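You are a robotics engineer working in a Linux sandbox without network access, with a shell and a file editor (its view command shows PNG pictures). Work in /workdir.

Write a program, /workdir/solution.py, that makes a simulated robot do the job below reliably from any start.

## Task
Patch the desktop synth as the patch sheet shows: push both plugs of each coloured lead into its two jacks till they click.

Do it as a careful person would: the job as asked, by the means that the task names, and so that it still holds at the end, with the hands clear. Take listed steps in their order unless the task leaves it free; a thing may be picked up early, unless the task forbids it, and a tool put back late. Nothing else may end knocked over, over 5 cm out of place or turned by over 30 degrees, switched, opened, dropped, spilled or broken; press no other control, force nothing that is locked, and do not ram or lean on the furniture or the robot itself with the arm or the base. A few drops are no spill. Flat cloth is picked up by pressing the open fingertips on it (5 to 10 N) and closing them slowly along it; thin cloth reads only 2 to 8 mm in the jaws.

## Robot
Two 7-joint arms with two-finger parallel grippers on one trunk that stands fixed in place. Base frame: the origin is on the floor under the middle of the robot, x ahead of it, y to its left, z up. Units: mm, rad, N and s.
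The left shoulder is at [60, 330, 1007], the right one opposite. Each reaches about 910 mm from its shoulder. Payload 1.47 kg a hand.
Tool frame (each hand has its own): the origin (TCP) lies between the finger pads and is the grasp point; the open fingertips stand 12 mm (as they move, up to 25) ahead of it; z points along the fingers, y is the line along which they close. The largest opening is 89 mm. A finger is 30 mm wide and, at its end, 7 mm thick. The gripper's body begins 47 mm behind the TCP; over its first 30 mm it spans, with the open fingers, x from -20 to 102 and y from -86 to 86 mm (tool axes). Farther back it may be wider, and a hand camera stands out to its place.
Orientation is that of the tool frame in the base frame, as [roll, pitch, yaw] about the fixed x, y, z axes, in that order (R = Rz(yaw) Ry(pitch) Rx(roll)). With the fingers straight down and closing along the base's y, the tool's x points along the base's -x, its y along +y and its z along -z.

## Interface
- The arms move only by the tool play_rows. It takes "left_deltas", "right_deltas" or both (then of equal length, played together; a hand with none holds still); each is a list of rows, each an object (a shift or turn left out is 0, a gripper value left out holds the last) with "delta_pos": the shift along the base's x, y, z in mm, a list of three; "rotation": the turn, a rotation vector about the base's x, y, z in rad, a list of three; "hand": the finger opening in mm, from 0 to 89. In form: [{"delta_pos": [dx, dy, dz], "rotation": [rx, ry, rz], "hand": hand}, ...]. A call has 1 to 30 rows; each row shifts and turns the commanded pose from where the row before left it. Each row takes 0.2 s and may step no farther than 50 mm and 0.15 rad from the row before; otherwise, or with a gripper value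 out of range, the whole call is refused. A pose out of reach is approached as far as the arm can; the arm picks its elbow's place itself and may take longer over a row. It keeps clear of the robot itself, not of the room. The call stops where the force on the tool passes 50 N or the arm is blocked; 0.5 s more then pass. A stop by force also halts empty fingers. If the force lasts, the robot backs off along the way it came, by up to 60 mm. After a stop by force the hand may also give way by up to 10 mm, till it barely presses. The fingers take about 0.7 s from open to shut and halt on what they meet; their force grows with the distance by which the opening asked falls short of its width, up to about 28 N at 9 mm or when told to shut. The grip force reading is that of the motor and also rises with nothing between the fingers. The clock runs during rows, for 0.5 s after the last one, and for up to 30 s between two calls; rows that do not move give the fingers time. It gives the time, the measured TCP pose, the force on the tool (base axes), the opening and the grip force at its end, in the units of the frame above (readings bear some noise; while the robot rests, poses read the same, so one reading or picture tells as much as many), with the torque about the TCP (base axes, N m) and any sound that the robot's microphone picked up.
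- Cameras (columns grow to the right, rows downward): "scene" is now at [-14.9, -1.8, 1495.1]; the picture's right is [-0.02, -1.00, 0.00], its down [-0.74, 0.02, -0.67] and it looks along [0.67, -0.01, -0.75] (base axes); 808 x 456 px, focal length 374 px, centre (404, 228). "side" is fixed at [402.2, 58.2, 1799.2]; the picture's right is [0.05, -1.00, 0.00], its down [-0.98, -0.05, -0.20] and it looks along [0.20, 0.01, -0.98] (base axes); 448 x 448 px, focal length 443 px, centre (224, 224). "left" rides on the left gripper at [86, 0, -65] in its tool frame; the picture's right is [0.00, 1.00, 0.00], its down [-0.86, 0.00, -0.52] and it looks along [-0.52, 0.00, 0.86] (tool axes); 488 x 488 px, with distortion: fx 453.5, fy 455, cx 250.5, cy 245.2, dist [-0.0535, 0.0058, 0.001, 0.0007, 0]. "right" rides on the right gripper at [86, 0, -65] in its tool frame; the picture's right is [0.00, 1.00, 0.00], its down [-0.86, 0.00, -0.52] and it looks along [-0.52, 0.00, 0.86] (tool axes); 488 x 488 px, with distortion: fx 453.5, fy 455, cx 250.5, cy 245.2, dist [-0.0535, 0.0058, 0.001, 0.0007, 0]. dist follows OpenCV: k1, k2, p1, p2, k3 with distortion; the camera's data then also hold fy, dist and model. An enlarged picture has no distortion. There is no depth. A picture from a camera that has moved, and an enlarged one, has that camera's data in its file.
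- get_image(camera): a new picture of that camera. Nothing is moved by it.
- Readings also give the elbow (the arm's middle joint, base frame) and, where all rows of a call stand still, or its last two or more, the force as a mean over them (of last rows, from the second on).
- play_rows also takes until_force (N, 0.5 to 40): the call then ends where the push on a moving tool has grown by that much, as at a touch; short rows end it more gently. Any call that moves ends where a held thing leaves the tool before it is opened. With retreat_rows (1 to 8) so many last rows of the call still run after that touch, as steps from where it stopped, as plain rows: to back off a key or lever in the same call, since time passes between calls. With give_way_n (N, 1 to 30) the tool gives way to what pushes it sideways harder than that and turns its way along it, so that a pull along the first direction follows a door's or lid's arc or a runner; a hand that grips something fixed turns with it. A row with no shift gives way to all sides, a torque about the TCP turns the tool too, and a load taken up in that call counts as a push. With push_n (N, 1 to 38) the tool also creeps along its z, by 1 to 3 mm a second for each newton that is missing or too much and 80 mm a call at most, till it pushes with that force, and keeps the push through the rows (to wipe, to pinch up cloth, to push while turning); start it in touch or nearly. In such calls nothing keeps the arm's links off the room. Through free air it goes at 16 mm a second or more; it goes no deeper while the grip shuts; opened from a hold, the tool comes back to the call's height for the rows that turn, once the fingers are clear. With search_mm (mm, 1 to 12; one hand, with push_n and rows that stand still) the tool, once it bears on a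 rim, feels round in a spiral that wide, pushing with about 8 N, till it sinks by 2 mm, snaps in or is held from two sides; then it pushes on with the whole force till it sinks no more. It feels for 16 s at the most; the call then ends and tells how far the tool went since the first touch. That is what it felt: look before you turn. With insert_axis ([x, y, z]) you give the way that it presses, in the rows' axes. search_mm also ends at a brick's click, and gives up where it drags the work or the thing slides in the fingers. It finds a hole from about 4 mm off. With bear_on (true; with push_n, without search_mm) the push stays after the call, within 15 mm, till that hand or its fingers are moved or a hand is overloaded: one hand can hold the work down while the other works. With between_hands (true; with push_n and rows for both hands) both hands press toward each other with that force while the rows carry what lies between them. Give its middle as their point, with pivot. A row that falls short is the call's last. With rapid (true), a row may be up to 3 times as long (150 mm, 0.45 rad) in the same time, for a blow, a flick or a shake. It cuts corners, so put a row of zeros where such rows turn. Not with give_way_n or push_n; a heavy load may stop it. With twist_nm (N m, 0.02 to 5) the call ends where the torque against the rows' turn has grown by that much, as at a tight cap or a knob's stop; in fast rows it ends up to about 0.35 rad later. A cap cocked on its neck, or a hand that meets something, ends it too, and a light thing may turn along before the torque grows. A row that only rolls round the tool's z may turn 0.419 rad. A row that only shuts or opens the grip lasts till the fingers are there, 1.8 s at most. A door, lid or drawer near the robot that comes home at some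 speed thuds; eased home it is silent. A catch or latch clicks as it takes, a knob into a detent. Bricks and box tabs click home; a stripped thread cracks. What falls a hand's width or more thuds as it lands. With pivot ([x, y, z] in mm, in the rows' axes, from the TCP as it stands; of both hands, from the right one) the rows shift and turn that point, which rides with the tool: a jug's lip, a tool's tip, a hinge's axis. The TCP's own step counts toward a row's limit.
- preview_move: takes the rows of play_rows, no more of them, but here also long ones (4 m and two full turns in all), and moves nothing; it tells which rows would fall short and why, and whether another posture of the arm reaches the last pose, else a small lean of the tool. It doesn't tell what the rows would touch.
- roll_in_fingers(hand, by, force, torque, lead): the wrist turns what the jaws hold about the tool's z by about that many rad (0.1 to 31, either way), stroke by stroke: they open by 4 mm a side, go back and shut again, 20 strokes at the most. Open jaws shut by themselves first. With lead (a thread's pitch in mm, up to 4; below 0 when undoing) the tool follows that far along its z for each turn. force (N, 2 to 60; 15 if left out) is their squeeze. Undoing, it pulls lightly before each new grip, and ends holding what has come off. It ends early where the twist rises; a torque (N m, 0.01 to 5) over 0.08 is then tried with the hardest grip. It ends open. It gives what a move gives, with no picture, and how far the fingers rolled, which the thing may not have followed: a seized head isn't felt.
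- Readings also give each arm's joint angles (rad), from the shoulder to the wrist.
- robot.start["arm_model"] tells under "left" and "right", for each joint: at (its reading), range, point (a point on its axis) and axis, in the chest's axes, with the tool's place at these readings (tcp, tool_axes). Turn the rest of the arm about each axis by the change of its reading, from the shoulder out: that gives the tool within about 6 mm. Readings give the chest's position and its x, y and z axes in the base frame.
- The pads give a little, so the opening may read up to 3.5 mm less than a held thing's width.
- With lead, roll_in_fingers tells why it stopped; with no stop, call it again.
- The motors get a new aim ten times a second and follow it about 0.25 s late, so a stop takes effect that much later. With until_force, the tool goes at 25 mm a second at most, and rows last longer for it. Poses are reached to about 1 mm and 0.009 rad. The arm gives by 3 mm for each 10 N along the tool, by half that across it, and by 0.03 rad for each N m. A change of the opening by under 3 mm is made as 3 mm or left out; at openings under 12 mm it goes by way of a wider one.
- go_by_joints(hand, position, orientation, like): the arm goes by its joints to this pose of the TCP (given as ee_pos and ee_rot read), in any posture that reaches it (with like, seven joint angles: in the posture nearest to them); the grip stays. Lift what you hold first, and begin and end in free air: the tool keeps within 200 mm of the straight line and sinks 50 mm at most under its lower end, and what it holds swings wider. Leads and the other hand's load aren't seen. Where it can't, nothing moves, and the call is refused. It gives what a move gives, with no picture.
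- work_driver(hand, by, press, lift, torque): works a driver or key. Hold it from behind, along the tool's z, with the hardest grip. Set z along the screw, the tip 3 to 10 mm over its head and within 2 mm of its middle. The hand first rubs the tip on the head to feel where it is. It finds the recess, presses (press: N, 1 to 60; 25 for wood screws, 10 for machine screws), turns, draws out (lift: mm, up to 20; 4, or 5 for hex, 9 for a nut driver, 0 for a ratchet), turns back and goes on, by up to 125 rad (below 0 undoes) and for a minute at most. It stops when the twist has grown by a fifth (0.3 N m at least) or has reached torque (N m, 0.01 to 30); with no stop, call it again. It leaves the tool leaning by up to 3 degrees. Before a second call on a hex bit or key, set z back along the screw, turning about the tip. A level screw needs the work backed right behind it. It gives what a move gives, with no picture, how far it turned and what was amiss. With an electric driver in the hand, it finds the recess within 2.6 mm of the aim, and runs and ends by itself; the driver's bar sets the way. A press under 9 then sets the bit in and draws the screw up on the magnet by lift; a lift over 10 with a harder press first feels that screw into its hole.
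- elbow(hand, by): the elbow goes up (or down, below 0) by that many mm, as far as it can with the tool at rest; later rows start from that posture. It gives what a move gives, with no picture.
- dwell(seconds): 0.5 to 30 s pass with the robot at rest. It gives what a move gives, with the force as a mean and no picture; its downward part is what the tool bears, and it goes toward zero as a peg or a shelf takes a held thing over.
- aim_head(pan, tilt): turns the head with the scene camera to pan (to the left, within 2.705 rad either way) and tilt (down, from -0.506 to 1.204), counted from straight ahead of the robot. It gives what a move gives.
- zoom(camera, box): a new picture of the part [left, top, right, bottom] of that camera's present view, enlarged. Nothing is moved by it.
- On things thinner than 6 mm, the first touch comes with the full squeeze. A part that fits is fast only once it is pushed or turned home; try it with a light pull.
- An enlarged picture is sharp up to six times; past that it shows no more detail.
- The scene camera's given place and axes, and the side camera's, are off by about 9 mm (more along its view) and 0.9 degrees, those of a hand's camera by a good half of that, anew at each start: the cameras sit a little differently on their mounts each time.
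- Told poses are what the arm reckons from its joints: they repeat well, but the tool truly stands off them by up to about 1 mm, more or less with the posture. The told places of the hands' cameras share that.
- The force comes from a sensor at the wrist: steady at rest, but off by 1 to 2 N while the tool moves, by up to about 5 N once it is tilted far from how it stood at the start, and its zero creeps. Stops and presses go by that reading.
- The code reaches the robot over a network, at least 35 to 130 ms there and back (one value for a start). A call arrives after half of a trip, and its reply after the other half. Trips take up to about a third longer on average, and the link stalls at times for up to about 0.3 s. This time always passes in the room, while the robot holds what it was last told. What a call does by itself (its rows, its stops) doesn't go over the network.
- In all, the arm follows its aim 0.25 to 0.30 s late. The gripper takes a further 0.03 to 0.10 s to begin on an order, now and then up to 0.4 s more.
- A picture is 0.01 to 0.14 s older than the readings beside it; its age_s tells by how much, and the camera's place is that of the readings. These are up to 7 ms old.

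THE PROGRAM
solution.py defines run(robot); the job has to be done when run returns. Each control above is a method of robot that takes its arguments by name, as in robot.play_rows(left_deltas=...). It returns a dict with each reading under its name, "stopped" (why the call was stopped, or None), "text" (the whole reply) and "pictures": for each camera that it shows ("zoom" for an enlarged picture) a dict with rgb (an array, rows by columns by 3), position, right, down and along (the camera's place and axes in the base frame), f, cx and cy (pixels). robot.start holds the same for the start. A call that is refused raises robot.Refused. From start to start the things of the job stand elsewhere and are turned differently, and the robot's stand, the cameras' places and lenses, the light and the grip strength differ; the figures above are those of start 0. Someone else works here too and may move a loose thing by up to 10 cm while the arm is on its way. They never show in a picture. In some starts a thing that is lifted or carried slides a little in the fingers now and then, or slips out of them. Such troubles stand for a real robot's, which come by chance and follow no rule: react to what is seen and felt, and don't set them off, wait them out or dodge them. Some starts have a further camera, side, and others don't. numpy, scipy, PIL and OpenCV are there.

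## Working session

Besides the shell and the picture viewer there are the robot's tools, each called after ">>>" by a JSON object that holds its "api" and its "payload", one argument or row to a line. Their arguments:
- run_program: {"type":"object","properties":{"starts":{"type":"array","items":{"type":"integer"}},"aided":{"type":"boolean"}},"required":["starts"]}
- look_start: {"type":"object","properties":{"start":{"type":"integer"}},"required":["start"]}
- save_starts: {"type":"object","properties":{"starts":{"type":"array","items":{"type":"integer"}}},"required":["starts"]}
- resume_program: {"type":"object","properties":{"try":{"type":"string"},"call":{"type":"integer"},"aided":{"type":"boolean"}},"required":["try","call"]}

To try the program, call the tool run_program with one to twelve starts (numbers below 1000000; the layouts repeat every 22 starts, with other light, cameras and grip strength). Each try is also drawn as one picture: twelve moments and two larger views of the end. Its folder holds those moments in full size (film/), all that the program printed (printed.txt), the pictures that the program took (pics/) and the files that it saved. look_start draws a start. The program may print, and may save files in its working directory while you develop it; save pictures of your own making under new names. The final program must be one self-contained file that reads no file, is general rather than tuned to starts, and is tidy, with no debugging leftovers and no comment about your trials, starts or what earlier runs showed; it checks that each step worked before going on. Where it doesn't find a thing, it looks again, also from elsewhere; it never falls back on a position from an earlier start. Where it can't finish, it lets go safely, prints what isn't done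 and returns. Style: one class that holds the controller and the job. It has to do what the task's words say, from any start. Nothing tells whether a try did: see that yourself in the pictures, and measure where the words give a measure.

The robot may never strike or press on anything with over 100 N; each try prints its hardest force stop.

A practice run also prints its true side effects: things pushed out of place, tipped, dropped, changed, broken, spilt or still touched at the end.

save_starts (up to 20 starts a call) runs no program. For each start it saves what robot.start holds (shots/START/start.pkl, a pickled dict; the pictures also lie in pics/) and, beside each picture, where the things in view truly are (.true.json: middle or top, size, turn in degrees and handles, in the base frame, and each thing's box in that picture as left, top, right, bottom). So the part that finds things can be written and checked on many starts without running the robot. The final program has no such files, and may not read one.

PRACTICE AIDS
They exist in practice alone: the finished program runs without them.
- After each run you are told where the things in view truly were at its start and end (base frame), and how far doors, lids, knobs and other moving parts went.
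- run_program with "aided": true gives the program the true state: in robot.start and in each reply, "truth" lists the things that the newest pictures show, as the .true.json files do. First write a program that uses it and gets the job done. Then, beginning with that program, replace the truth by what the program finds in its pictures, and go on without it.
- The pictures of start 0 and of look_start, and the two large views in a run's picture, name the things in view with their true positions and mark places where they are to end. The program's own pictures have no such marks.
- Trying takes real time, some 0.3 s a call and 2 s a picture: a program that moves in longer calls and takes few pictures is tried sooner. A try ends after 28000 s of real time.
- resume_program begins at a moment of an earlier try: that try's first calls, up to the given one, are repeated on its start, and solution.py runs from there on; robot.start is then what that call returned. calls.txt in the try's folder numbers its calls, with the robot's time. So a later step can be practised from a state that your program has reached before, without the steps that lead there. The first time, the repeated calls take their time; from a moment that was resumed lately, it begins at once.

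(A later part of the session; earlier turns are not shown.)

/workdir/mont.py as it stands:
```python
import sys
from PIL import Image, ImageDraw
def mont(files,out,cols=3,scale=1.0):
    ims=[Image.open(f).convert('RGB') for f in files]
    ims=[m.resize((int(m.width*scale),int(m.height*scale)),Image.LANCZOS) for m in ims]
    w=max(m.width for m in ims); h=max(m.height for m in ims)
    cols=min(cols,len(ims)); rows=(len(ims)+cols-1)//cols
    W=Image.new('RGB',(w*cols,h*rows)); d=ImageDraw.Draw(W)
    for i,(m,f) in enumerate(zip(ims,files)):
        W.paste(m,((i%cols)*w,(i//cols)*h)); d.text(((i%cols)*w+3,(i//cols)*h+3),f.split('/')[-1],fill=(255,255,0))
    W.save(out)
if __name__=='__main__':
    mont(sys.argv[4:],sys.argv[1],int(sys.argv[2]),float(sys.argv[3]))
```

```bash
cd /workdir; cat src/f_act.py; cat src/y_dbg.py src/z_run.py
```

```text
    # ---- taking a plug ----

    def observe(self, colour, centre):
        """Looks at a place from three sides or more; the loose plugs of this colour there, and the views."""
        views, plugs = [], []
        for ahead, aside in ((24, 14), (6, -14), (30, -16), (10, 18)):
            view = self.look(centre, 235, ahead, aside, others=views)
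            if view is None:
                continue
            for earlier in views:
                found = self.find_plugs([earlier, view], colour, centre, 105)
                self.log("found", colour, [(round(float(s), 2), self.local(p.shoulder).round(1), p.axis) for s, p in found])  #dbg
                plugs += [plug for score, plug in found if score > 0.74]
            views.append(view)
            barren = len(views) > 1 and all(self.mask(seen, colour).sum() < 400 for seen in views)
            if barren or (plugs and len(views) > 2):
                break
        plugs = self.confirmed(views, colour, plugs)
        self.widen(plugs)
        return plugs, views

    def take(self, colour, plug, grasp, views):
        """Closes the fingers on a plug, after a last look from close by."""
        self.travel(grasp.position + grasp.side * 45, grasp.rotation, opening=grasp.opening)
        close = self.picture()
        score, seen = self.fit_resting(views + [close], colour, plug)
        near = self.likeness(close, colour, middle_of(seen), seen.axis)
        self.log("close", score, near, seen.shoulder - plug.shoulder, seen.axis - plug.axis)  #dbg
        self.missed.append(grasp.position)
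        if near < 0.15 or np.linalg.norm(seen.shoulder - plug.shoulder) > 4:
            raise Setback("the plug is no longer where it was")
        spin = turn(np.cross(plug.axis, seen.axis) * UP)
        position, rotation = middle_of(seen) + spin @ (grasp.position - middle_of(plug)), spin @ grasp.rotation
        self.move(position + grasp.side * 14, rotation, step=15)
        on_table = (position + self.hull[:8] @ rotation.T)[:, 2].min() < self.table + 3
        if not self.move(position - UP * 3 * on_table, step=2.5, until_force=3):
            self.shift(grasp.side * 1.2)
        short = (self.pose()[0] - position) @ grasp.side
        self.log("touch", short, self.force())  #dbg
        if short > 4:
            self.shift(grasp.side * 45)
            raise Setback("the fingers met something above the plug")
        self.grip(0)
        position, rotation = self.pose()
        self.held = Plug((seen.shoulder - position) @ rotation * [1, 0, 1], unit(seen.axis @ rotation * [1, 0, 1]))
        self.log("grip", self.width(), self.held.shoulder, np.degrees(np.arctan2(self.held.axis[0], self.held.axis[2])), self.contact(self.held))  #dbg
        if not self.holds():
            self.let_go(grasp.side * 45)
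            raise Setback("the fingers did not close on the plug alone")
        self.missed = []

    def holds(self):
        """Whether the opening fits the part of the plug that should be between the fingers."""
        least, most = (12.3, 15.6) if self.contact(self.held) > 4 else (1.5, 15.6)
        return least < self.width() < most

    def let_go(self, retreat):
        self.grip(AJAR)
        self.held = None
        self.shift(retreat, step=15)

    def held_plug(self):
        position, rotation = self.pose()
        return Plug(position + rotation @ self.held.shoulder, rotation @ self.held.axis)

    # ---- carrying ----

    def anchor(self, colour):
        """The jack in which one end of this lead is seated, or None."""
        return next((jack for jack in self.patch[colour] if jack in self.seated), None)

    def carry(self, waypoints, rotation, gently=False):
        """Leads the held plug's shoulder through waypoints while the tool turns to this rotation.

        Each waypoint comes with the share of the turn that is done by then.
        """
        hand = self.hand
        position, turned = self.aim()
        first = self.posture(hand, self.within_reach(position, turned), turned)
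        last = self.posture(hand, waypoints[-1][0] - rotation @ self.held.shoulder, rotation)
        if last is None:
            raise Setback("the end of the way is out of reach")
        first = self.joints(hand) if first is None else first
        start, done, path = position + turned @ self.held.shoulder, 0.0, []
        for point, share in waypoints:
            count = 1 + int(max(np.linalg.norm(point - start) / 30, (share - done) * abs(last - first).max() / 0.1))
            for t in np.linspace(0, 1, count + 1)[1:]:
                part = done + (share - done) * t
                now = turned if part == 0 else rotation if part == 1 else self.forward(hand, first + (last - first) * part)[1]
                path.append((self.within_reach(start + (point - start) * t - now @ self.held.shoulder, now), now))
            start, done = point, share
        self.log("carry room", min(self.room(*pose) for pose in path[2:]), len(path))  #dbg
        going = self.play(path, step=30, **({"until_force": 9} if gently else {}))
        if not self.holds():
            raise Setback("the plug slipped out of the fingers")
        if not going:
            raise Setback("the lead caught on something")

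    def lifted(self, side, height):
        """The waypoints that take the held plug off its place, up to this height and out from over the synth."""
        shoulder, axis = self.held_plug()
        over = self.clearances((shoulder + axis * PIN) * [1, 1, 0] + UP * (self.synth[2] - 5)) < 0
        clear = shoulder + (UP * 35 if over else side * 30)
        top = clear + UP * max(0, (max(height, self.synth[2] + 84) if over else height) - clear[2])
        u, _, w = self.local(top)
        return [(clear, 0.0), (top, 0.0)] + [(self.place([u, -70, w]), 0.0)] * int(over)

    def round_synth(self, side):
        """The waypoints that lift a whole lead and bring it round to the front of the synth."""
        waypoints = self.lifted(side, self.table + 225)
        u, v, w = self.local(waypoints[-1][0])
        if v > -110:
            waypoints.append((self.place([u - np.clip(u, -20, 20), -130, w]), 0.0))
        return waypoints

    def bring_lead(self, colour, jack, side, bearing):
        """Carries a whole lead to its front jack, and sets its other end down in front of the synth on the way.

        The plug leans toward the side of the back jack meanwhile, so that the cord hangs there and not under the plug.
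        """
        rotation = self.upright(self.held, jack, 0, bearing)[1]
        u = JACKS[jack][0]
        way = 1 if JACKS[self.patch[colour][1]][0] >= u else -1

        def staging(aside, pitch, roll):
            pitch = max(np.radians(pitch), np.arcsin(-rotation[2, 2]))
            leaning = frame(heading(bearing) - UP * np.tan(pitch), UP) @ turn(UP * np.radians(roll) * way)
            stops = [self.place([u + aside * way, v, w]) for v, w in ((-130, 167), (-120, 105))]
            strain = max(self.strain(self.hand, stop - leaning @ self.held.shoulder, leaning) for stop in stops)
            return strain + (70 - aside) / 25 + (pitch - 0.87) * 2 + (55 - roll) / 12, aside * way, stops, leaning

        options = itertools.starmap(staging, itertools.product((70, 35, 0), (50, 65), (55, 35, 0)))
        _, aside, stops, leaning = min(options, key=lambda option: option[0])
        self.log("staging", _, aside, leaning[:, 2], leaning[:, 1])  #dbg
        self.carry(self.round_synth(side) + [(stop, 1.0) for stop in stops], leaning)
        self.carry([(self.place([u + aside / 2, -70, 70]), 0.6), (self.place([u + aside / 5, -35, 58]), 1.0),
                    (self.place([u, 0, 50]), 1.0)], rotation)

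    def bring_end(self, jack, side, bearing):
        """Carries the loose end of a lead whose other end is seated to its jack."""
        u, v, _ = JACKS[jack]
        waypoints = self.lifted(side, self.table + 85)
        halfway = (self.local(waypoints[-1][0])[0] + u) / 2
        waypoints += [(self.place(stop), 1.0) for stop in ([halfway, -65, 84], [u, v - 40, 84], [u, v, 72], [u, v, 50])]
        self.carry(waypoints, self.upright(self.held, jack, 0, bearing)[1], gently=True)

    def rests(self, colour):
        """The (cost, plug) pairs for where the held plug may be put down in front of the synth."""
        right, away, _ = synth_axes(self.synth[3]).T
        middle = JACKS[self.patch[colour][0]][0]
        if self.anchor(colour) is not None:
            options = [(abs(u) / 40, Plug(self.place([middle + u, -72, -34]), unit(-away - UP + right * u / 90)))
                       for u in (0, -25, 25, -50, 50)]
        else:
            options = []
        others = [self.spine(plug, -130) for name, plugs in self.loose.items() if name != colour for plug in plugs]
        present = self.held_plug().axis
        for u, v, angle in itertools.product((-70, -35, 0, 35, 70), (-105, -125), np.radians([-115, -90, 90, 115])):
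            axis = heading(self.synth[3] + angle)
            plug = Plug(self.place([middle + u, v, RADIUS - SYNTH_HEIGHT]) + axis * BARREL / 2, axis)
            crowd = max([0] + [45 - cdist(self.spine(plug, -70), other).min() for other in others])
            options.append((2 + 0.15 * crowd + np.arccos(np.clip(axis @ present, -1, 1)) + abs(u) / 70, plug))
        return sorted(options, key=lambda option: option[0])

    def lay(self, colour, side, jack):
        """Puts the held plug down in front of the synth, where it can be taken for the jack."""
        for _, plug in self.rests(colour):
            position, rotation = self.holding(self.held, plug.shoulder, plug.axis, UP)
            position = position + UP * max(0, self.table + 1 - (position + self.hull @ rotation.T)[:, 2].min())
            if (self.room(position + UP * 6, rotation) > 4 and self.can_take(self.hand, Grasp(position, rotation, UP, None, None))
                    and any(self.plan_insertion(hand, [plug], jack) for hand in HANDS)):
                break
        else:
            raise Setback("there is no place to put the plug down")
        self.log("lay at", self.local(plug.shoulder), plug.axis)  #dbg
        shoulder = position + rotation @ self.held.shoulder
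        tethered = self.anchor(colour) is not None
        if tethered:
            waypoints = self.lifted(side, self.table + 85) + [(self.place(self.local(shoulder) * [1, 0, 0] + [0, -100, 35]), 1.0)]
        else:
            right = synth_axes(self.synth[3])[:, 0]
            behind = shoulder - right * np.sign(plug.axis @ right) * 130
            waypoints = self.round_synth(side) + [(behind + UP * 215, 1.0), (behind + UP * 150, 1.0), (shoulder + UP * 45, 1.0)]
        self.carry(waypoints + [(shoulder + UP * 12, 1.0)], rotation, gently=tethered)
        if not self.shift(-UP * 15, step=2.5, until_force=3):
            self.shift(UP * 1.2)
        self.let_go(UP * 50)
        self.loose[colour] = [plug]

    # ---- plugging in ----

    def height(self):
        """How far the held plug's shoulder stands above the panel."""
        return self.held_plug().shoulder[2] - self.synth[2]

    def touch_down(self, foot, rotation, lowest):
        """Lowers the held plug until its pin touches, at most to this height; foot is the hand's place for height 0."""
        self.move(foot + UP * lowest, rotation, step=2, until_force=3.5)
        if not self.holds():
            raise Setback("the plug slipped out of the fingers")
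        return self.height()

    def gauge(self, jack, bearing, offset):
        """Touches the panel beside the jack with the pin, to learn how far the plug has slid in the fingers."""
        foot, rotation = self.upright(self.held, jack, 0, bearing)
        right, away, _ = synth_axes(self.synth[3]).T
        spots = sorted((foot + offset + way * 11 for way in (right, -right, -away)),
                       key=lambda spot: -min(self.room(spot + UP * 24, rotation), 6))
        slid = np.inf
        for spot in spots:
            self.move(spot + UP * 38, rotation, step=10)
            slid = min(slid, self.touch_down(spot, rotation, 22) - PIN)
            self.log("gauge", slid)  #dbg
            self.move(spot + UP * (39 + max(slid, 0)), step=10)
            if slid < 1.5:
                break
        if abs(slid) > 5:
            raise Setback("the plug has shifted in the fingers")
        self.held = Plug(self.held.shoulder + self.held.axis * slid, self.held.axis)

    def sweep(self, jack, bearing, offset):
        """Pushes cords off the jack with the pin, outward all round, since one under the plug keeps it from seating."""
        foot, rotation = self.upright(self.held, jack, 0, bearing)
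        middle = foot + offset + UP * (PIN + 2)
        self.move(middle + UP * 7, rotation, step=10)
        self.touch_down(foot + offset, rotation, PIN + 2)
        self.sweeps += 1
        for angle in self.synth[3] + (np.arange(6) + self.sweeps / 2) * np.pi / 3:
            length = next((n for n in (25, 20, 15) if self.room(middle + heading(angle) * n, rotation) > 2), 8)
            end = middle + heading(angle) * length
            if not self.play([(end, rotation), (end, rotation), (middle, rotation)], step=5, until_force=4):
                self.log("sweep stopped", round(np.degrees(angle - self.synth[3])) % 360, self.local(self.held_plug().shoulder) - JACKS[jack], self.force())  #dbg
                self.move(middle, rotation, step=8)

    def enter(self, jack, bearing, offset, rest):
        """Dabs the pin where the hole is likeliest, until it drops in; near the hole it sinks a little.

        A tip that is far off along the fingers means that the plug has turned between the pads, so the hand turns too.
        """
        held, forth, left = self.held, heading(bearing), heading(bearing + np.pi / 2)
        level = self.upright(held, jack, 0, bearing)[1]
        ahead, aside = np.meshgrid(np.arange(-14, 14.1, 0.5), np.arange(-6, 6.1, 0.5))
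        belief = np.exp(-(ahead / 2) ** 2 - (aside / 1.4) ** 2) + 0.03 * np.exp(-(ahead / 8) ** 2 - (aside / 3.2) ** 2)
        flats, above, jams = [], PIN + 3, 0
        for _ in range(24):
            chance = belief * np.exp(-np.var(flats, 0) * len(flats) / 0.5) if flats else belief
            cell = np.unravel_index(cv2.GaussianBlur(chance, (0, 0), 1.5).argmax(), chance.shape)
            for share in (1, 0.5, 0):
                turned = share * (ahead[cell] - np.clip(ahead[cell], -1.5, 1.5))
                self.held = self.swivelled(held, -turned * forth @ level)
                foot, rotation = self.upright(self.held, jack, 0, bearing)
                if self.room(foot + UP * 16, rotation) > 1 and self.reaches(self.hand, foot + UP * 16, rotation):
                    break
            foot = foot + offset + (ahead[cell] - turned) * forth + aside[cell] * left
            self.move(foot + UP * above, rotation, step=8)
            height = self.touch_down(foot, rotation, 19)
            self.log("peck", ahead[cell], aside[cell], height, self.force() - rest, turned)  #dbg
            if 22 < height < 27:
                self.press(21, rest, 7)
            jams += self.height() < 25
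            if self.height() < 22 or jams == 3:
                return
            above = max(height, PIN) + 4
            self.shift(UP * (above - self.height()), step=8)
            distance = np.hypot(ahead - ahead[cell], aside - aside[cell])
            belief = belief * np.clip(distance - 0.8, 0.02, 1)
            flats.append(min(height, PIN + 0.5) + np.clip(3.6 - distance, 0, 2.5))
        self.held = held
        raise Setback("the pin did not find the hole")

    def nudge(self, rise, rest, upright):
        """One short step up or down with a plug in its jack; rest is the force without load.

        The hand keeps the plug upright and yields to side loads, since they would jam the pin and shift the synth.
        """
        position, rotation = self.aim()
        step = np.append(np.clip((self.force() - rest)[:2] * 0.3, -2, 2), rise)
        lean = turn_between(self.pose()[1], upright)
        going = self.play([(position + step, turn(lean * 0.5) @ rotation)], step=5)
        self.log("press", self.height(), self.force() - rest, self.width(), self.clicks)  #dbg
        return going

    def press(self, lowest, rest, most):
        """Pushes the held plug down, at most to this height and with about this force; True if it clicked."""
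        upright, clicks = self.aim()[1], self.clicks
        for _ in range(30):
            push = (self.force() - rest)[2]
            if self.clicks > clicks or self.height() < lowest or push > most or not self.holds():
                break
            if not self.nudge(-np.clip(min(self.height() - lowest, (44 - push) / 3), 1.5, 3), rest, upright):
                break
        if self.clicks > clicks and (self.force() - rest)[2] < 30:
            self.nudge(-2.5, rest, upright)
        self.move(*self.pose(), step=6)
        return self.clicks > clicks

    def standing_grasp(self, shoulder, bearings, slants, gaps, depth):
        """A grasp on a plug that stands in its jack which leaves the hand room all the way down."""
        drop = UP * (shoulder[2] - self.synth[2] + 2.5)
        for bearing, slant, gap in itertools.product(bearings, slants, gaps):
            grasp = self.grasp(Plug(shoulder, -UP), -heading(bearing), slant, gap, depth)
            if self.room(grasp.position - drop, grasp.rotation) > 1 and self.reaches(self.hand, grasp.position - drop, grasp.rotation):
                self.log("standing grasp", slant, gap)  #dbg
                return grasp, bearing
        raise Setback("there is no room to grip the plug in its jack")

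    def push_home(self, grasp):
        """Shuts the fingers just above the barrel of a plug in its jack and pushes on it; True if it clicked."""
        for lift in (0, 5, 10):
            self.move(grasp.position + UP * lift, grasp.rotation, step=8)
            rest = self.force()
            self.grip(0)
            self.log("top grip", self.width())  #dbg
            if self.width() < 11.5:
                self.held = grasp.held
                return self.press(-8, rest, 42)
            self.grip(20)
        return False

    def approach(self, grasp):
        """Brings the open fingers round a plug that stands in its jack."""
        self.travel(grasp.position - grasp.rotation[:, 2] * 60, grasp.rotation, opening=AJAR)
        for _ in range(2):
            if self.move(grasp.position, grasp.rotation, step=5, until_force=5):
                return
        self.leave()
        raise Setback("something is in the way of the fingers")

    def leave(self):
        """Lets go of a plug in its jack and backs out along the fingers, giving in to any cord that they hook."""
        self.grip(AJAR)
        self.held = None
        position, rotation = self.aim()
        ends = [self.within_reach(position + UP * 15 - rotation[:, 2] * back, rotation) for back in (70, 100, 130, 160)]
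        end = next((end for end in ends if self.room(end, rotation, cords=True) > 20), ends[-1])
        for dodge in (UP * 0, rotation[:, 0] * -10, rotation[:, 1] * 14, rotation[:, 1] * -14, UP * 30):
            if self.move(end, rotation, step=5, until_force=4):
                return
            self.log("leave stopped", self.pose()[0] - position, self.force())  #dbg
            here = self.pose()[0]
            back = here + unit(position - here + 1e-6) * min(12, np.linalg.norm(position - here))
            self.move(back, step=6)
            if self.room(back + dodge, rotation) > 2:
                self.move(back + dodge, step=5, until_force=4)

    def insert(self, colour, jack, bearing):
        """Sets the held plug into the jack below it and pushes until it clicks."""
        view = self.picture()
        numbers, places = self.find_jacks(view, self.synth, span=4.0)
        offsets = [place - self.place(JACKS[k]) for k, place in zip(numbers, places) if k not in self.seated]
        offset = np.median(offsets + [np.zeros(3)], 0)
        self.log("hover", numbers, offset @ synth_axes(self.synth[3]))  #dbg
        rest = self.force()
        self.gauge(jack, bearing, offset)
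        self.sweep(jack, bearing, offset)
        self.picture()  #dbg
        self.enter(jack, bearing, offset, rest)
        self.stuck.discard(jack)
        self.loose[colour] = [Plug(self.place(JACKS[jack]) + UP * 5, -UP)]
        try:
            position, rotation = self.pose()
            drops = np.arange(0, max(self.height(), 0) + 3.1, 0.5)
            lowest = self.height() - max(drop for drop in drops if drop == 0 or self.room(position - UP * drop, rotation) > -0.5)
            clicked = self.press(lowest if lowest < -1 else max(lowest + 1.5, 12), rest, 15)
            if not clicked:
                slant = np.degrees(np.arccos(self.held.axis[2]))
                grasp, _ = self.standing_grasp(self.held_plug().shoulder, [bearing], (min(slant, 72), 60, 45), [BARREL - 0.5], 18)
                self.grip(20)
                clicked = self.push_home(grasp)
        finally:
            self.leave()
        self.seated.add(jack)
        if not clicked:
            self.proud.add(jack)
            self.stuck.add(jack)
            raise Setback("the plug did not click")

    def finish(self, plug, jack):
        """Pushes home a plug that stands in its jack; if it is nearly down, the next inspection is to judge it."""
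        bearings = self.bearing(self.hand, jack) + np.radians([0, -20, 20, -45, 45])
        grasp, _ = self.standing_grasp(plug.shoulder, bearings, (55, 65, 45), [BARREL - 0.5], 18)
        self.approach(grasp)
        clicked = self.push_home(grasp)
        self.leave()
        self.seated.add(jack)
        if not clicked:
            self.stuck.add(jack)
            if plug.shoulder[2] - self.synth[2] > 4:
                self.proud.add(jack)

    def reseat(self, colour, plug, jack):
        """Draws out a plug that does not go home, and plugs it in anew; it stays in if the synth would come along."""
        bearings = self.bearing(self.hand, jack) + np.radians([0, -20, 20, -45, 45])
        grasp, bearing = self.standing_grasp(plug.shoulder, bearings, (60, 50, 42, 35, 70), (5, 9), 15)
        self.approach(grasp)
        rest = self.force()
        self.grip(0)
        self.held = grasp.held
        start = self.height()
        for _ in range(25):
            pull = (rest - self.force())[2]
            if self.height() > PIN + 4 and self.holds():
                self.shift(UP * (50 - self.height()), step=8)
                return self.insert(colour, jack, bearing)
            if not self.holds() or pull > (30 if self.height() < start + 5 else 16):
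                break
            self.nudge(3, rest, grasp.rotation)
        self.press(start, rest, 15)
        self.leave()
        self.stuck.discard(jack)
        raise Setback("the plug does not come out")

    def log(self, *items):  #dbg
        np.set_printoptions(precision=2, suppress=True, linewidth=200)  #dbg
        with open("log.txt", "a") as f:  #dbg
            print("%7.1f #%d" % (self.state["time_s"], CALLS[0]), *[round(float(i), 2) if isinstance(i, (float, np.floating)) else i for i in items], file=f)  #dbg
  #dbg
    def trace(self, hand, goal, rows, options):  #dbg
        notes = [l[:170] for l in self.state["text"].splitlines() if not l.startswith(("time_s", "left_", "right_", "chest", "head pan", "stopped in row", "stops so far", "left joints", "right joints"))]  #dbg
        odd = notes or (self.state["stopped"] and "until_force" not in options)  #dbg
        self.log("  NOTE" if odd else "   .", hand[0], rows, options, "off", self.reading(hand)[0] - goal, "F", self.state[hand + "_wrist_force"], "q", self.joints(hand), (self.state["stopped"] or "")[:90], notes)  #dbg
  #dbg

def run(robot):
    robot = Counted(robot)  #dbg
    Patcher(robot).run()
CALLS = [0]  #dbg
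class Counted:  #dbg
    def __init__(self, robot): self.r, self.start, self.Refused = robot, robot.start, robot.Refused  #dbg
    def __getattr__(self, name):  #dbg
        def call(**k):  #dbg
            CALLS[0] += 1  #dbg
            return getattr(self.r, name)(**k)  #dbg
        return call  #dbg
```

```bash
cd /workdir; for d in runs/024_start*; do echo "== $d"; grep -c "leave stopped" $d/log.txt; grep "leave stopped\|thud\|SETBACK\| follow " $d/log.txt | sed 's/array//g; s/  */ /g' | awk '/follow/ { if ($4<0.7) print; next } {print}' | cut -c1-150 | head -24; done
```

```text
== runs/024_start11
1
 887.6 #583 leave stopped [-48.35 9.19 52.67] [-0.4 0. -1. ]
 1226.1 #811 SETBACK pink 15 the plug is no longer where it was
 1262.2 #840 SETBACK pink 15 the fingers did not close on the plug alone
== runs/024_start12
5
 1119.1 #722 leave stopped [-13.08 -16.11 66.5 ] [ 0.3 0.6 -2.6]
 1122.5 #725 leave stopped [-13.58 -16.51 68.01] [ 0.1 0.4 -2.5]
 1126.6 #728 leave stopped [-14.97 -16.31 69.8 ] [ 0.2 0.8 -2.3]
 1130.7 #731 leave stopped [-14.48 -21.41 68.7 ] [-0.2 0.5 -2.6]
 1134.8 #734 leave stopped [-13.67 -15.41 70.1 ] [-0.1 0.4 -2.7]
 1142.0 #737 NOTE l 0 joints off [-0.33 0.3 0.03] F [0.3, 0.1, -1.0] q [-0.48 -0.36 -0.01 2.03 -0.01 1.47 0.01] ['heard: thud, thud, thud, thud']
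 1147.1 #741 follow 0.08 0.38 [] [0. 0. 0. 0.]
 1198.4 #770 SETBACK red 2 the plug has shifted in the fingers
 1220.9 #783 follow 0.08 0.38 [] [0. 0. 0. 0.]
 1262.7 #807 SETBACK red 2 the plug has shifted in the fingers
 1286.5 #819 follow 0.1 0.38 [] [0. 0. 0. 0.]
 1332.6 #844 SETBACK red 2 the plug has shifted in the fingers
 1358.4 #857 follow 0.1 0.38 [] [0. 0. 0. 0.]
 1403.8 #882 SETBACK red 2 the plug has shifted in the fingers
 1430.7 #896 follow 0.12 0.4 [] [0. 0. 0. 0.]
 1447.8 #911 follow 0.08 0.38 [] [0. 0. 0. 0.]
 1603.0 #1013 follow 0.11 0.4 [] [0. 0. 0. 0.]
 1624.2 #1028 follow 0.09 0.38 [] [0. 0. 0. 0.]
 1639.5 #1041 follow 0.09 0.38 [] [0. 0. 0. 0.]
 1680.0 #1065 SETBACK red 2 the plug has shifted in the fingers
 1704.8 #1077 follow 0.08 0.38 [] [0. 0. 0. 0.]
 1744.9 #1101 SETBACK red 2 the plug has shifted in the fingers
 1768.3 #1114 follow 0.08 0.38 [] [0. 0. 0. 0.]
 1808.4 #1137 SETBACK red 2 the plug has shifted in the fingers
== runs/024_start13
0
 1685.7 #1064 SETBACK pink 15 the plug did not click
== runs/024_start15
0
 1259.5 #811 SETBACK blue 3 the lead caught on something
 1262.3 #814 SETBACK in recover the lead caught on something
 1265.4 #815 SETBACK in recover the lead caught on something
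== runs/024_start16
1
 1009.8 #632 leave stopped [-45.61 11.3 47.69] [ 0.2 0.6 -1.7]
== runs/024_start17
0
 1352.5 #862 SETBACK pink 15 the plug did not click
 1502.1 #966 follow 0.33 0.8 [3, 4, 11] [-16.45 0.83 0. 15.56]
 1639.7 #1062 SETBACK blue 14 the fingers did not close on the plug alone
 1659.1 #1078 SETBACK blue 14 the plug lies where the fingers cannot take it
 1678.1 #1092 SETBACK blue 14 the plug lies where the fingers cannot take it
 1697.1 #1106 SETBACK blue 14 the plug lies where the fingers cannot take it
 1748.1 #1147 SETBACK blue 14 the plug lies where the fingers cannot take it
 1767.0 #1161 SETBACK blue 14 the plug lies where the fingers cannot take it
 1786.4 #1175 SETBACK blue 14 the plug lies where the fingers cannot take it
 1805.4 #1189 SETBACK blue 14 the plug lies where the fingers cannot take it
 1856.2 #1230 SETBACK blue 14 the plug lies where the fingers cannot take it
 1875.6 #1244 SETBACK blue 14 the plug lies where the fingers cannot take it
 1895.1 #1258 SETBACK blue 14 the plug lies where the fingers cannot take it
 1914.6 #1272 SETBACK blue 14 the plug lies where the fingers cannot take it
 1966.0 #1313 SETBACK blue 14 the plug lies where the fingers cannot take it
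 1985.3 #1327 SETBACK blue 14 the plug lies where the fingers cannot take it
 2004.6 #1341 SETBACK blue 14 the plug lies where the fingers cannot take it
 2024.0 #1355 SETBACK blue 14 the plug lies where the fingers cannot take it
 2075.9 #1396 SETBACK blue 14 the plug lies where the fingers cannot take it
 2095.5 #1410 SETBACK blue 14 the plug lies where the fingers cannot take it
 2114.8 #1424 SETBACK blue 14 the plug lies where the fingers cannot take it
 2134.1 #1438 SETBACK blue 14 the plug lies where the fingers cannot take it
== runs/024_start18
0
== runs/024_start19
0
== runs/024_start20
0
 1051.8 #696 follow 0.08 0.31 [] [0. 0. 0. 0.]
 1108.0 #729 follow 0.06 0.31 [] [0. 0. 0. 0.]
 1153.5 #754 SETBACK blue 3 the plug has shifted in the fingers
 1169.7 #762 NOTE r 4 {} off [-0.1 -0.06 0.1 ] F [1.0, -0.2, 0.5] q [ 2.96 -1.2 -2.02 1.15 2.41 -1.23 -1.26] ['heard: thud, thud']
 1180.5 #768 follow 0.07 0.31 [] [0. 0. 0. 0.]
 1234.8 #800 follow 0.08 0.32 [] [0. 0. 0. 0.]
 1304.0 #841 SETBACK in look
 1305.7 #842 SETBACK in look
 1318.4 #850 SETBACK in look
 1323.3 #854 NOTE r 0 joints off [-0.59 0.25 0.41] F [0.6, -0.3, -0.1] q [-0.3 -0.02 0.36 2.47 -0.95 -0.67 0.78] ['heard: pop, thud']
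 1348.2 #871 follow 0.01 0.24 [6] [0. 0. 0. 0.]
 1395.7 #897 SETBACK orange 0 the plug has shifted in the fingers
 1422.2 #910 follow 0.01 0.24 [13] [0. 0. 0. 0.]
 1469.1 #935 SETBACK orange 0 the plug has shifted in the fingers
 1494.3 #948 follow 0.03 0.24 [6] [0. 0. 0. 0.]
 1540.1 #973 SETBACK orange 0 the plug has shifted in the fingers
 1565.1 #986 follow 0.01 0.24 [6] [0. 0. 0. 0.]
 1611.7 #1011 SETBACK orange 0 the plug has shifted in the fingers
 1638.2 #1025 follow 0.01 0.22 [6] [0. 0. 0. 0.]
 1654.7 #1038 follow 0.01 0.22 [6] [0. 0. 0. 0.]
 1671.2 #1052 follow 0.01 0.22 [13] [0. 0. 0. 0.]
 1738.7 #1096 SETBACK pink 6 the plug lies where the fingers cannot take it
 1746.4 #1101 follow 0.01 0.22 [6] [-17.53 17.85 0. -0.33]
 1774.4 #1120 SETBACK pink 6 the lead caught on something
== runs/024_start26
0
```

```bash
cd /workdir; awk '{n=substr($2,2)+0} n>=610 && n<=697' runs/024_start20/log.txt | grep -v " press " | sed 's/array//g; s/  */ /g' | cut -c1-200; ls runs/024_start20/pics | tail -150 | head -70 | tr '\n' ' '
```

```text
 929.1 #611 . r 6 {} off [-0.19 0.19 -1.62] F [-0.1, 0.1, -0.1] q [ 1.59 0.97 -1.1 2.01 0.71 0.19 0.46] []
 930.0 #612 top grip 6.9
 930.8 #613 . r 1 {} off [ 0.42 -0.04 2.88] F [-1.3, 0.0, 5.0] q [ 1.59 0.96 -1.1 2.01 0.71 0.19 0.47] []
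 931.6 #614 . r 1 {} off [1.08 0.09 5.88] F [-3.4, -0.7, 9.5] q [ 1.59 0.97 -1.1 2.01 0.71 0.18 0.47] []
 932.4 #615 . r 1 {} off [1.77 0.13 8.58] F [-1.0, -0.5, 12.1] q [ 1.59 0.96 -1.1 2.01 0.72 0.17 0.47] []
 933.2 #616 . r 1 {} off [ 2.24 0.41 11.28] F [-2.8, -0.6, 16.7] q [ 1.59 0.97 -1.09 2.01 0.72 0.17 0.47] []
 934.0 #617 . r 1 {} off [ 3.25 0.82 13.78] F [-4.1, -0.6, 20.2] q [ 1.59 0.97 -1.09 2.01 0.72 0.17 0.47] []
 934.7 #618 . r 1 {} off [ 3.36 1.03 11.98] F [0.0, 0.3, 16.1] q [ 1.58 0.97 -1.08 2.01 0.72 0.16 0.47] []
 935.5 #619 . r 1 {} off [ 3.23 0.77 11.68] F [0.3, 0.3, 15.9] q [ 1.58 0.98 -1.08 2.01 0.72 0.17 0.48] []
 936.3 #620 NOTE r 1 {} off [ 3.41 1.01 12.48] F [0.3, 0.3, 17.5] q [ 1.57 0.98 -1.07 2. 0.72 0.17 0.47] ['heard: snap']
 937.1 #621 . r 1 {} off [ 3.19 0.85 14.98] F [-1.4, -0.2, 20.6] q [ 1.57 0.98 -1.07 2.01 0.72 0.16 0.47] []
 938.3 #622 . r 3 {} off [ 0.1 -0.2 -0. ] F [0.8, 0.2, 0.8] q [ 1.58 0.99 -1.08 2. 0.75 0.17 0.45] []
 943.2 #624 . r 17 {'until_force': 4} off [ 1.25 -0.3 -0.22] F [0.0, 0.2, 0.0] q [ 1.86 0.92 -1.32 2.13 0.69 0.31 0.5 ] []
 943.2 #624 ==== red 8
 943.2 #624 detour 25.8 2
 945.6 #625 . r 0 joints off [-0.23 0.36 0.63] F [0.6, -0.5, -0.6] q [ 1.12 -0.06 -0.68 2. 0.32 0.16 0.27] []
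 947.2 #626 . r 0 joints off [-0.57 -0.43 0.02] F [0.1, 0.1, 0.2] q [ 0.33 -0.35 0.01 2.58 0.04 0.01 -0.04] []
 949.0 #627 . r 3 {} off [-0.17 -0.33 -0.08] F [0.1, -0.2, -0.1] q [ 0.33 -0.34 0.01 2.57 0.04 0.02 -0.03] []
 950.0 #629 follow 0.82 0.82 [0, 3, 4, 11] [ 0.17 0.12 0. -0.13]
 952.2 #630 . r 0 joints off [-0.12 -0.24 0.64] F [0.6, -0.6, -0.3] q [-0.11 0.47 0.3 2.6 -0.42 -1.04 0.08] []
 955.8 #633 . r 0 joints off [ 0.02 -0.24 0.32] F [0.1, 0.2, 0.1] q [ 0.68 0.15 -0.2 2.18 -0.93 0.27 0.84] []
 956.9 #635 found red [(0.94, ([-129.5, -66.7, -36.8]), ([-0.72, -0.03, -0.69]))]
 959.5 #636 . r 0 joints off [-0.48 0.57 0.67] F [0.0, 0.1, 0.1] q [ 1.36 0.43 -0.65 2.56 0.51 -0.76 -0.11] []
 960.6 #638 found red [(0.95, ([-129.9, -66.4, -37.3]), ([-0.72, -0.03, -0.69]))]
 960.6 #638 found red [(0.95, ([-129.5, -66.5, -36.2]), ([-0.69, -0.02, -0.73]))]
 960.6 #638 confirmed red 0.94 [-129.56 -66.57 -36.82] [-0.72 -0.03 -0.69] 1
 960.6 #638 plan right direct 0.57 [-129.56 -66.57 -36.82] [-0.69 -0.03 0.72] [-11.8 0. 28.09] 57.0 24.0 False
 963.9 #639 . r 0 joints off [-0.16 0.15 -0.27] F [0.3, -0.5, 0.8] q [ 0.66 0.5 -0.04 1.87 -0.15 0.62 0.7 ] []
 965.6 #640 . r 3 {} off [-0.36 0.25 -0.26] F [0.2, -0.2, 0.9] q [ 0.66 0.5 -0.04 1.87 -0.15 0.62 0.7 ] []
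 966.7 #642 close 0.95 0.95 [ 0.03 0.1 -0.26] [ 0. 0. -0.]
 968.1 #643 . r 3 {} off [0.11 0.21 0.43] F [0.0, -0.2, 0.7] q [ 0.64 0.6 -0.04 1.79 -0.14 0.6 0.68] []
 969.8 #644 . r 6 {'until_force': 3} off [-0.78 0.15 0.23] F [0.0, 0.2, 0.7] q [ 0.63 0.64 -0.04 1.75 -0.14 0.59 0.67] []
 969.8 #644 touch 0.7 [0. 0.2 0.7]
 970.8 #645 grip 13.9 [-11.02 0. 28.61] -56.87 23.5
 970.8 #645 carry room 27.31 20
 983.6 #646 . r 22 {'until_force': 9} off [0. 0.28 0.53] F [0.3, -0.3, -0.3] q [ 1.36 1.14 -1.25 1.8 -0.88 -0.52 1.81] []
 984.6 #648 hover [] [0. 0. 0.]
 985.8 #649 . r 2 {} off [0.3 0.38 0.97] F [0.3, 0.3, 0.1] q [ 1.36 1.2 -1.28 1.82 -0.83 -0.58 1.81] []
 987.9 #650 . r 9 {'until_force': 3.5} off [-0. 0.71 8.18] F [0.8, 0.5, 1.1] q [ 1.36 1.22 -1.27 1.82 -0.79 -0.58 1.8 ] stopped in row 8 (right hand): the force on the tool changed by as much as was a
 987.9 #650 gauge 0.24
 988.8 #651 . r 1 {} off [-0.42 -0.07 -0.86] F [0.1, 0.4, -0.5] q [ 1.36 1.2 -1.27 1.83 -0.82 -0.57 1.8 ] []
 989.8 #652 . r 2 {} off [ 0.11 -0.29 -0.46] F [0.2, -0.3, -0.5] q [ 1.35 1.16 -1.24 1.8 -0.85 -0.53 1.81] []
 991.2 #653 . r 4 {'until_force': 3.5} off [-0.08 -0.21 0.13] F [0.6, 0.0, 0.2] q [ 1.35 1.18 -1.24 1.8 -0.83 -0.53 1.8 ] []
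 994.1 #654 . r 12 {'until_force': 4} off [-0.48 -0.6 -0.37] F [0.1, -0.1, 0.0] q [ 1.35 1.19 -1.25 1.79 -0.84 -0.54 1.82] []
 997.1 #655 . r 12 {'until_force': 4} off [0.12 0.01 0.23] F [0.4, -0.2, -0.3] q [ 1.35 1.18 -1.23 1.8 -0.83 -0.53 1.79] []
 1000.1 #656 . r 12 {'until_force': 4} off [-0.38 -0.4 0.13] F [0.2, 0.1, -0.2] q [ 1.35 1.2 -1.25 1.79 -0.84 -0.55 1.83] []
 1002.9 #657 . r 11 {'until_force': 4} off [ 0.42 -0.29 0.03] F [0.1, 0.1, -0.4] q [ 1.35 1.18 -1.24 1.79 -0.83 -0.53 1.8 ] []
 1005.9 #658 . r 12 {'until_force': 4} off [-0.38 -0.3 -0.07] F [0.2, 0.0, -0.4] q [ 1.35 1.19 -1.25 1.79 -0.84 -0.54 1.82] []
 1009.1 #659 . r 13 {'until_force': 4} off [ 0.02 -0.19 0.23] F [0.3, 0.4, -0.1] q [ 1.35 1.18 -1.23 1.8 -0.83 -0.53 1.8 ] []
 1011.0 #662 . r 1 {} off [ 0.12 -0.2 0.03] F [0.3, -0.1, 0.0] q [ 1.35 1.18 -1.23 1.8 -0.83 -0.53 1.79] []
 1012.8 #663 . r 7 {'until_force': 3.5} off [ 0.83 -0.1 6.73] F [0.4, 0.1, 0.0] q [ 1.36 1.22 -1.26 1.79 -0.82 -0.55 1.83] stopped in row 6 (right hand): the force on the tool changed by as much as wa
 1012.8 #663 peck 0.0 0.0 25.71 [0. 0.3 0.3] 0.0
 1013.6 #664 . r 1 {} off [-0.4 -0.29 2.3 ] F [2.0, -0.1, 1.2] q [ 1.36 1.23 -1.26 1.79 -0.81 -0.56 1.83] []
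 1014.4 #665 . r 1 {} off [-0.58 -0.12 1.3 ] F [1.2, -0.1, 1.9] q [ 1.35 1.24 -1.26 1.79 -0.8 -0.56 1.83] []
 1015.1 #666 . r 1 {} off [-0.71 -0.25 2.1 ] F [0.6, -0.6, 3.1] q [ 1.35 1.24 -1.26 1.79 -0.8 -0.56 1.82] []
 1015.9 #667 . r 1 {} off [-0.2 -0.1 0.4] F [4.1, 0.9, 0.3] q [ 1.36 1.24 -1.26 1.79 -0.79 -0.56 1.82] []
 1016.7 #668 . r 1 {} off [-1.11 -0.33 2.8 ] F [0.6, -0.4, 3.7] q [ 1.35 1.24 -1.26 1.79 -0.79 -0.56 1.82] []
 1017.5 #669 . r 1 {} off [-1.36 -0.17 4.2 ] F [-0.8, -1.0, 6.5] q [ 1.36 1.25 -1.26 1.79 -0.78 -0.56 1.81] []
 1018.3 #670 . r 1 {} off [-1.1 0.27 6.1 ] F [-1.5, -1.3, 8.4] q [ 1.36 1.25 -1.26 1.79 -0.77 -0.56 1.81] []
 1019.1 #671 . r 1 {} off [-0.43 0.4 6.2 ] F [-0.2, -0.1, 7.8] q [ 1.35 1.26 -1.25 1.79 -0.77 -0.57 1.8 ] []
 1019.8 #672 . r 1 {} off [-0.35 0.17 6.83] F [0.9, -0.4, 8.5] q [ 1.36 1.27 -1.26 1.79 -0.75 -0.57 1.81] []
 1020.6 #673 . r 1 {} off [-0.6 0.22 8.33] F [-2.3, -1.0, 11.3] q [ 1.36 1.27 -1.26 1.79 -0.75 -0.57 1.8 ] []
 1021.4 #674 . r 1 {} off [0.21 0.46 9.73] F [-0.3, -0.7, 11.4] q [ 1.36 1.27 -1.26 1.8 -0.74 -0.57 1.8 ] []
 1022.2 #675 . r 1 {} off [ 0.43 0.61 11.23] F [-1.1, -1.1, 13.2] q [ 1.36 1.27 -1.26 1.8 -0.75 -0.57 1.8 ] []
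 1023.0 #676 . r 1 {} off [ 0.58 0.88 10.63] F [1.4, 0.4, 12.5] q [ 1.35 1.27 -1.25 1.79 -0.75 -0.57 1.8 ] []
 1024.0 #677 . r 2 {} off [-0.3 -0. -0.1] F [5.2, 1.4, -0.9] q [ 1.36 1.27 -1.25 1.8 -0.74 -0.57 1.79] []
 1024.0 #677 standing grasp 56.87 29.5
 1027.2 #679 . r 4 {} off [-0.71 -0.31 0.96] F [0.2, 0.0, 0.3] q [ 1.33 1.15 -1.22 1.77 -0.86 -0.52 1.79] []
 1028.4 #680 top grip 7.3
 1029.1 #681 . r 1 {} off [-0.9 -0.19 4.06] F [-0.8, -0.7, 4.4] q [ 1.33 1.15 -1.22 1.78 -0.85 -0.52 1.78] []
 1029.9 #682 . r 1 {} off [-0.5 0.02 7.06] F [-2.3, -1.2, 8.5] q [ 1.33 1.16 -1.23 1.78 -0.84 -0.52 1.78] []
 1030.7 #683 . r 1 {} off [0.16 0.18 9.96] F [-1.2, -0.5, 11.6] q [ 1.34 1.17 -1.23 1.78 -0.82 -0.53 1.77] []
 1031.5 #684 . r 1 {} off [ 0.78 0.63 12.56] F [-1.9, -0.4, 14.4] q [ 1.33 1.16 -1.23 1.78 -0.84 -0.52 1.78] []
 1032.3 #685 . r 1 {} off [ 1.01 0.55 11.36] F [-0.4, -0.4, 12.9] q [ 1.33 1.17 -1.23 1.78 -0.82 -0.52 1.77] []
 1033.1 #686 . r 1 {} off [ 0.89 0.66 11.06] F [0.5, 0.4, 12.4] q [ 1.33 1.17 -1.22 1.78 -0.81 -0.52 1.78] []
 1033.8 #687 NOTE r 1 {} off [ 1.1 0.54 12.06] F [-0.4, -0.6, 12.9] q [ 1.33 1.18 -1.22 1.78 -0.81 -0.51 1.77] ['heard: snap']
 1034.6 #688 . r 1 {} off [ 1.29 0.72 14.16] F [-1.3, -1.0, 15.5] q [ 1.33 1.2 -1.24 1.76 -0.85 -0.53 1.83] []
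 1036.6 #689 . r 3 {} off [-0.7 -0.4 0.2] F [0.9, 0.1, 0.2] q [ 1.33 1.19 -1.24 1.77 -0.85 -0.53 1.82] []
 1043.0 #691 . r 20 {'until_force': 4} off [-0.52 -0.6 0.93] F [0.3, -0.2, 0.1] q [ 1.59 0.98 -1.4 2.03 -0.99 -0.52 1.81] []
 1043.0 #691 ==== blue 3
 1047.2 #692 . r 0 joints off [-0.22 -0.11 0.13] F [0.1, 0.0, 0.3] q [-0.74 -0.34 -0.03 1.89 -0.01 1.59 0.01] []
 1048.3 #693 . r 3 {} off [-0.11 -0.29 0.33] F [0.2, -0.2, 0.5] q [-0.73 -0.36 -0.04 2.03 -0.02 1.48 0.02] []
 1050.7 #694 . l 0 joints off [0.87 0.56 0.29] F [0.5, 0.0, 0.2] q [ 0.49 0.04 0.13 2.18 -0.09 0.03 0.08] []
 1051.8 #696 follow 0.08 0.31 [] [0. 0. 0. 0.]
 1054.0 #697 . l 0 joints off [0.76 0.21 0.06] F [0.3, -0.3, 0.2] q [ 1.2 0.59 -0.86 2.18 0.09 -0.35 0.23] []
554_right.json 554_right.png 576_right.json 576_right.png 611_right.json 611_right.png 615_right.json 615_right.png 618_right.json 618_right.png 623_right.json 623_right.png 631_right.json 631_right.png 639_right.json 639_right.png 653_right.json 653_right.png 682_right.json 682_right.png 685_right.json 685_right.png 689_right.json 689_right.png 692_right.json 692_right.png 696_right.json 696_right.png 702_right.json 702_right.png 716_right.json 716_right.png 751_left.json 751_left.png 755_left.json 755_left.png 759_left.json 759_left.png 764_left.json 764_left.png 769_left.json 769_left.png 785_right.json 785_right.png 788_right.json 788_right.png 791_right.json 791_right.png 795_right.json 795_right.png 799_right.json 799_right.png 808_right.json 808_right.png 812_scene.json 812_scene.png 813_zoom.json 813_zoom.png 825_right.json 825_right.png 828_right.json 828_right.png 831_right.json 831_right.png 833_scene.json 833_scene.png 834_zoom.json 834_zoom.png 837_right.json 837_right.png 
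```

```bash
cd /workdir; cat pic.py; ls runs/024_start20 runs/024_start20/film; cat rs.py; cat mkexp.py
```

```text
"""pic.py DIR CALL... : montage of the pictures taken at or just before/after these calls"""
import sys,glob,os,subprocess
d=sys.argv[1]
calls=[l.split() for l in open(d+'/calls.txt') if l[0].isdigit()]
pics=[f for f in sorted(glob.glob(d+'/pics/*.png'),key=lambda f:int(os.path.basename(f).split('_')[0])) if not os.path.basename(f).startswith('000')]
nums=[int(c[0]) for c in calls if c[3] in('get_image','zoom')]
fs=[]
for a in sys.argv[2:]:
    n=int(a.strip('+z'))
    if a.endswith('z'): fs.append(next(f for k,f in zip(nums,pics) if k>=n and 'zoom' in f))
    else: fs.append([f for k,f in zip(nums,pics) if k<=n][-1])
print(fs)
subprocess.run(['python3','/workdir/mont.py','/workdir/v/a.png',os.environ.get('COLS','3'),os.environ.get('SC','0.9')]+fs)
runs/024_start20:
calls.txt
film
film.png
log.txt
marks.pkl
pics
printed.txt
solution.py

runs/024_start20/film:
00_0s.png
01_227s.png
02_689s.png
03_1469s.png
04_1963s.png
05_2626s.png
06_2886s.png
07_3477s.png
08_3569s.png
09_3868s.png
10_4085s.png
11_4195s.png
exec(open('/workdir/cal.py').read().split("if __na"+"me")[0])
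def restore(d,call):
    mk=[m for m in marks(d) if m[0]<=call][-1]
    p=Patcher.__new__(Patcher); p.faults={h:np.zeros(11) for h in HANDS}; p.__dict__.update(mk[2]); p.state={'chest position':[0,0,1007.1]}; p.hull=p.tool_hull()
    p.loose={c:[Plug(*x) for x in v] for c,v in p.loose.items()}
    p.log=lambda *a:print('   log',*a)
    return p
def setq(p,h,q):
    p.hand=h; p.synth=p.synth_by_hand[h]; p.state[h+'_joint angles']=np.array(q); p.orders={h:p.forward(h,np.array(q))[:2]}
"""mkexp.py EXPFILE : solution.py = dev build + experiment (which defines run); arm model embedded as MODEL"""
import sys,pickle,subprocess,json
import numpy as np
subprocess.run(['./build.sh'])
st=pickle.load(open('shots/0/start.pkl','rb'))
def plain(o):
    if isinstance(o,dict): return {k:plain(v) for k,v in o.items()}
    if isinstance(o,(list,tuple,np.ndarray)): return [plain(v) for v in o]
    return float(o) if isinstance(o,(np.floating,np.integer)) else o
n=sys.argv[2] if len(sys.argv)>2 else '0'
st=pickle.load(open(f'shots/{n}/start.pkl','rb'))
open('solution.py','a').write('\nMODEL=%r\nPAN=%r\n'%(plain(st['arm_model']),plain(st['head pan, tilt']))+open(sys.argv[1]).read())
subprocess.run(['python3','-m','py_compile','solution.py'])
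```

```bash
cd /workdir; COLS=3 SC=0.9 python3 pic.py runs/024_start20 629 648 661 696 699 702
```

```text
['runs/024_start20/pics/682_right.png', 'runs/024_start20/pics/702_right.png', 'runs/024_start20/pics/716_right.png', 'runs/024_start20/pics/751_left.png', 'runs/024_start20/pics/751_left.png', 'runs/024_start20/pics/755_left.png']
```

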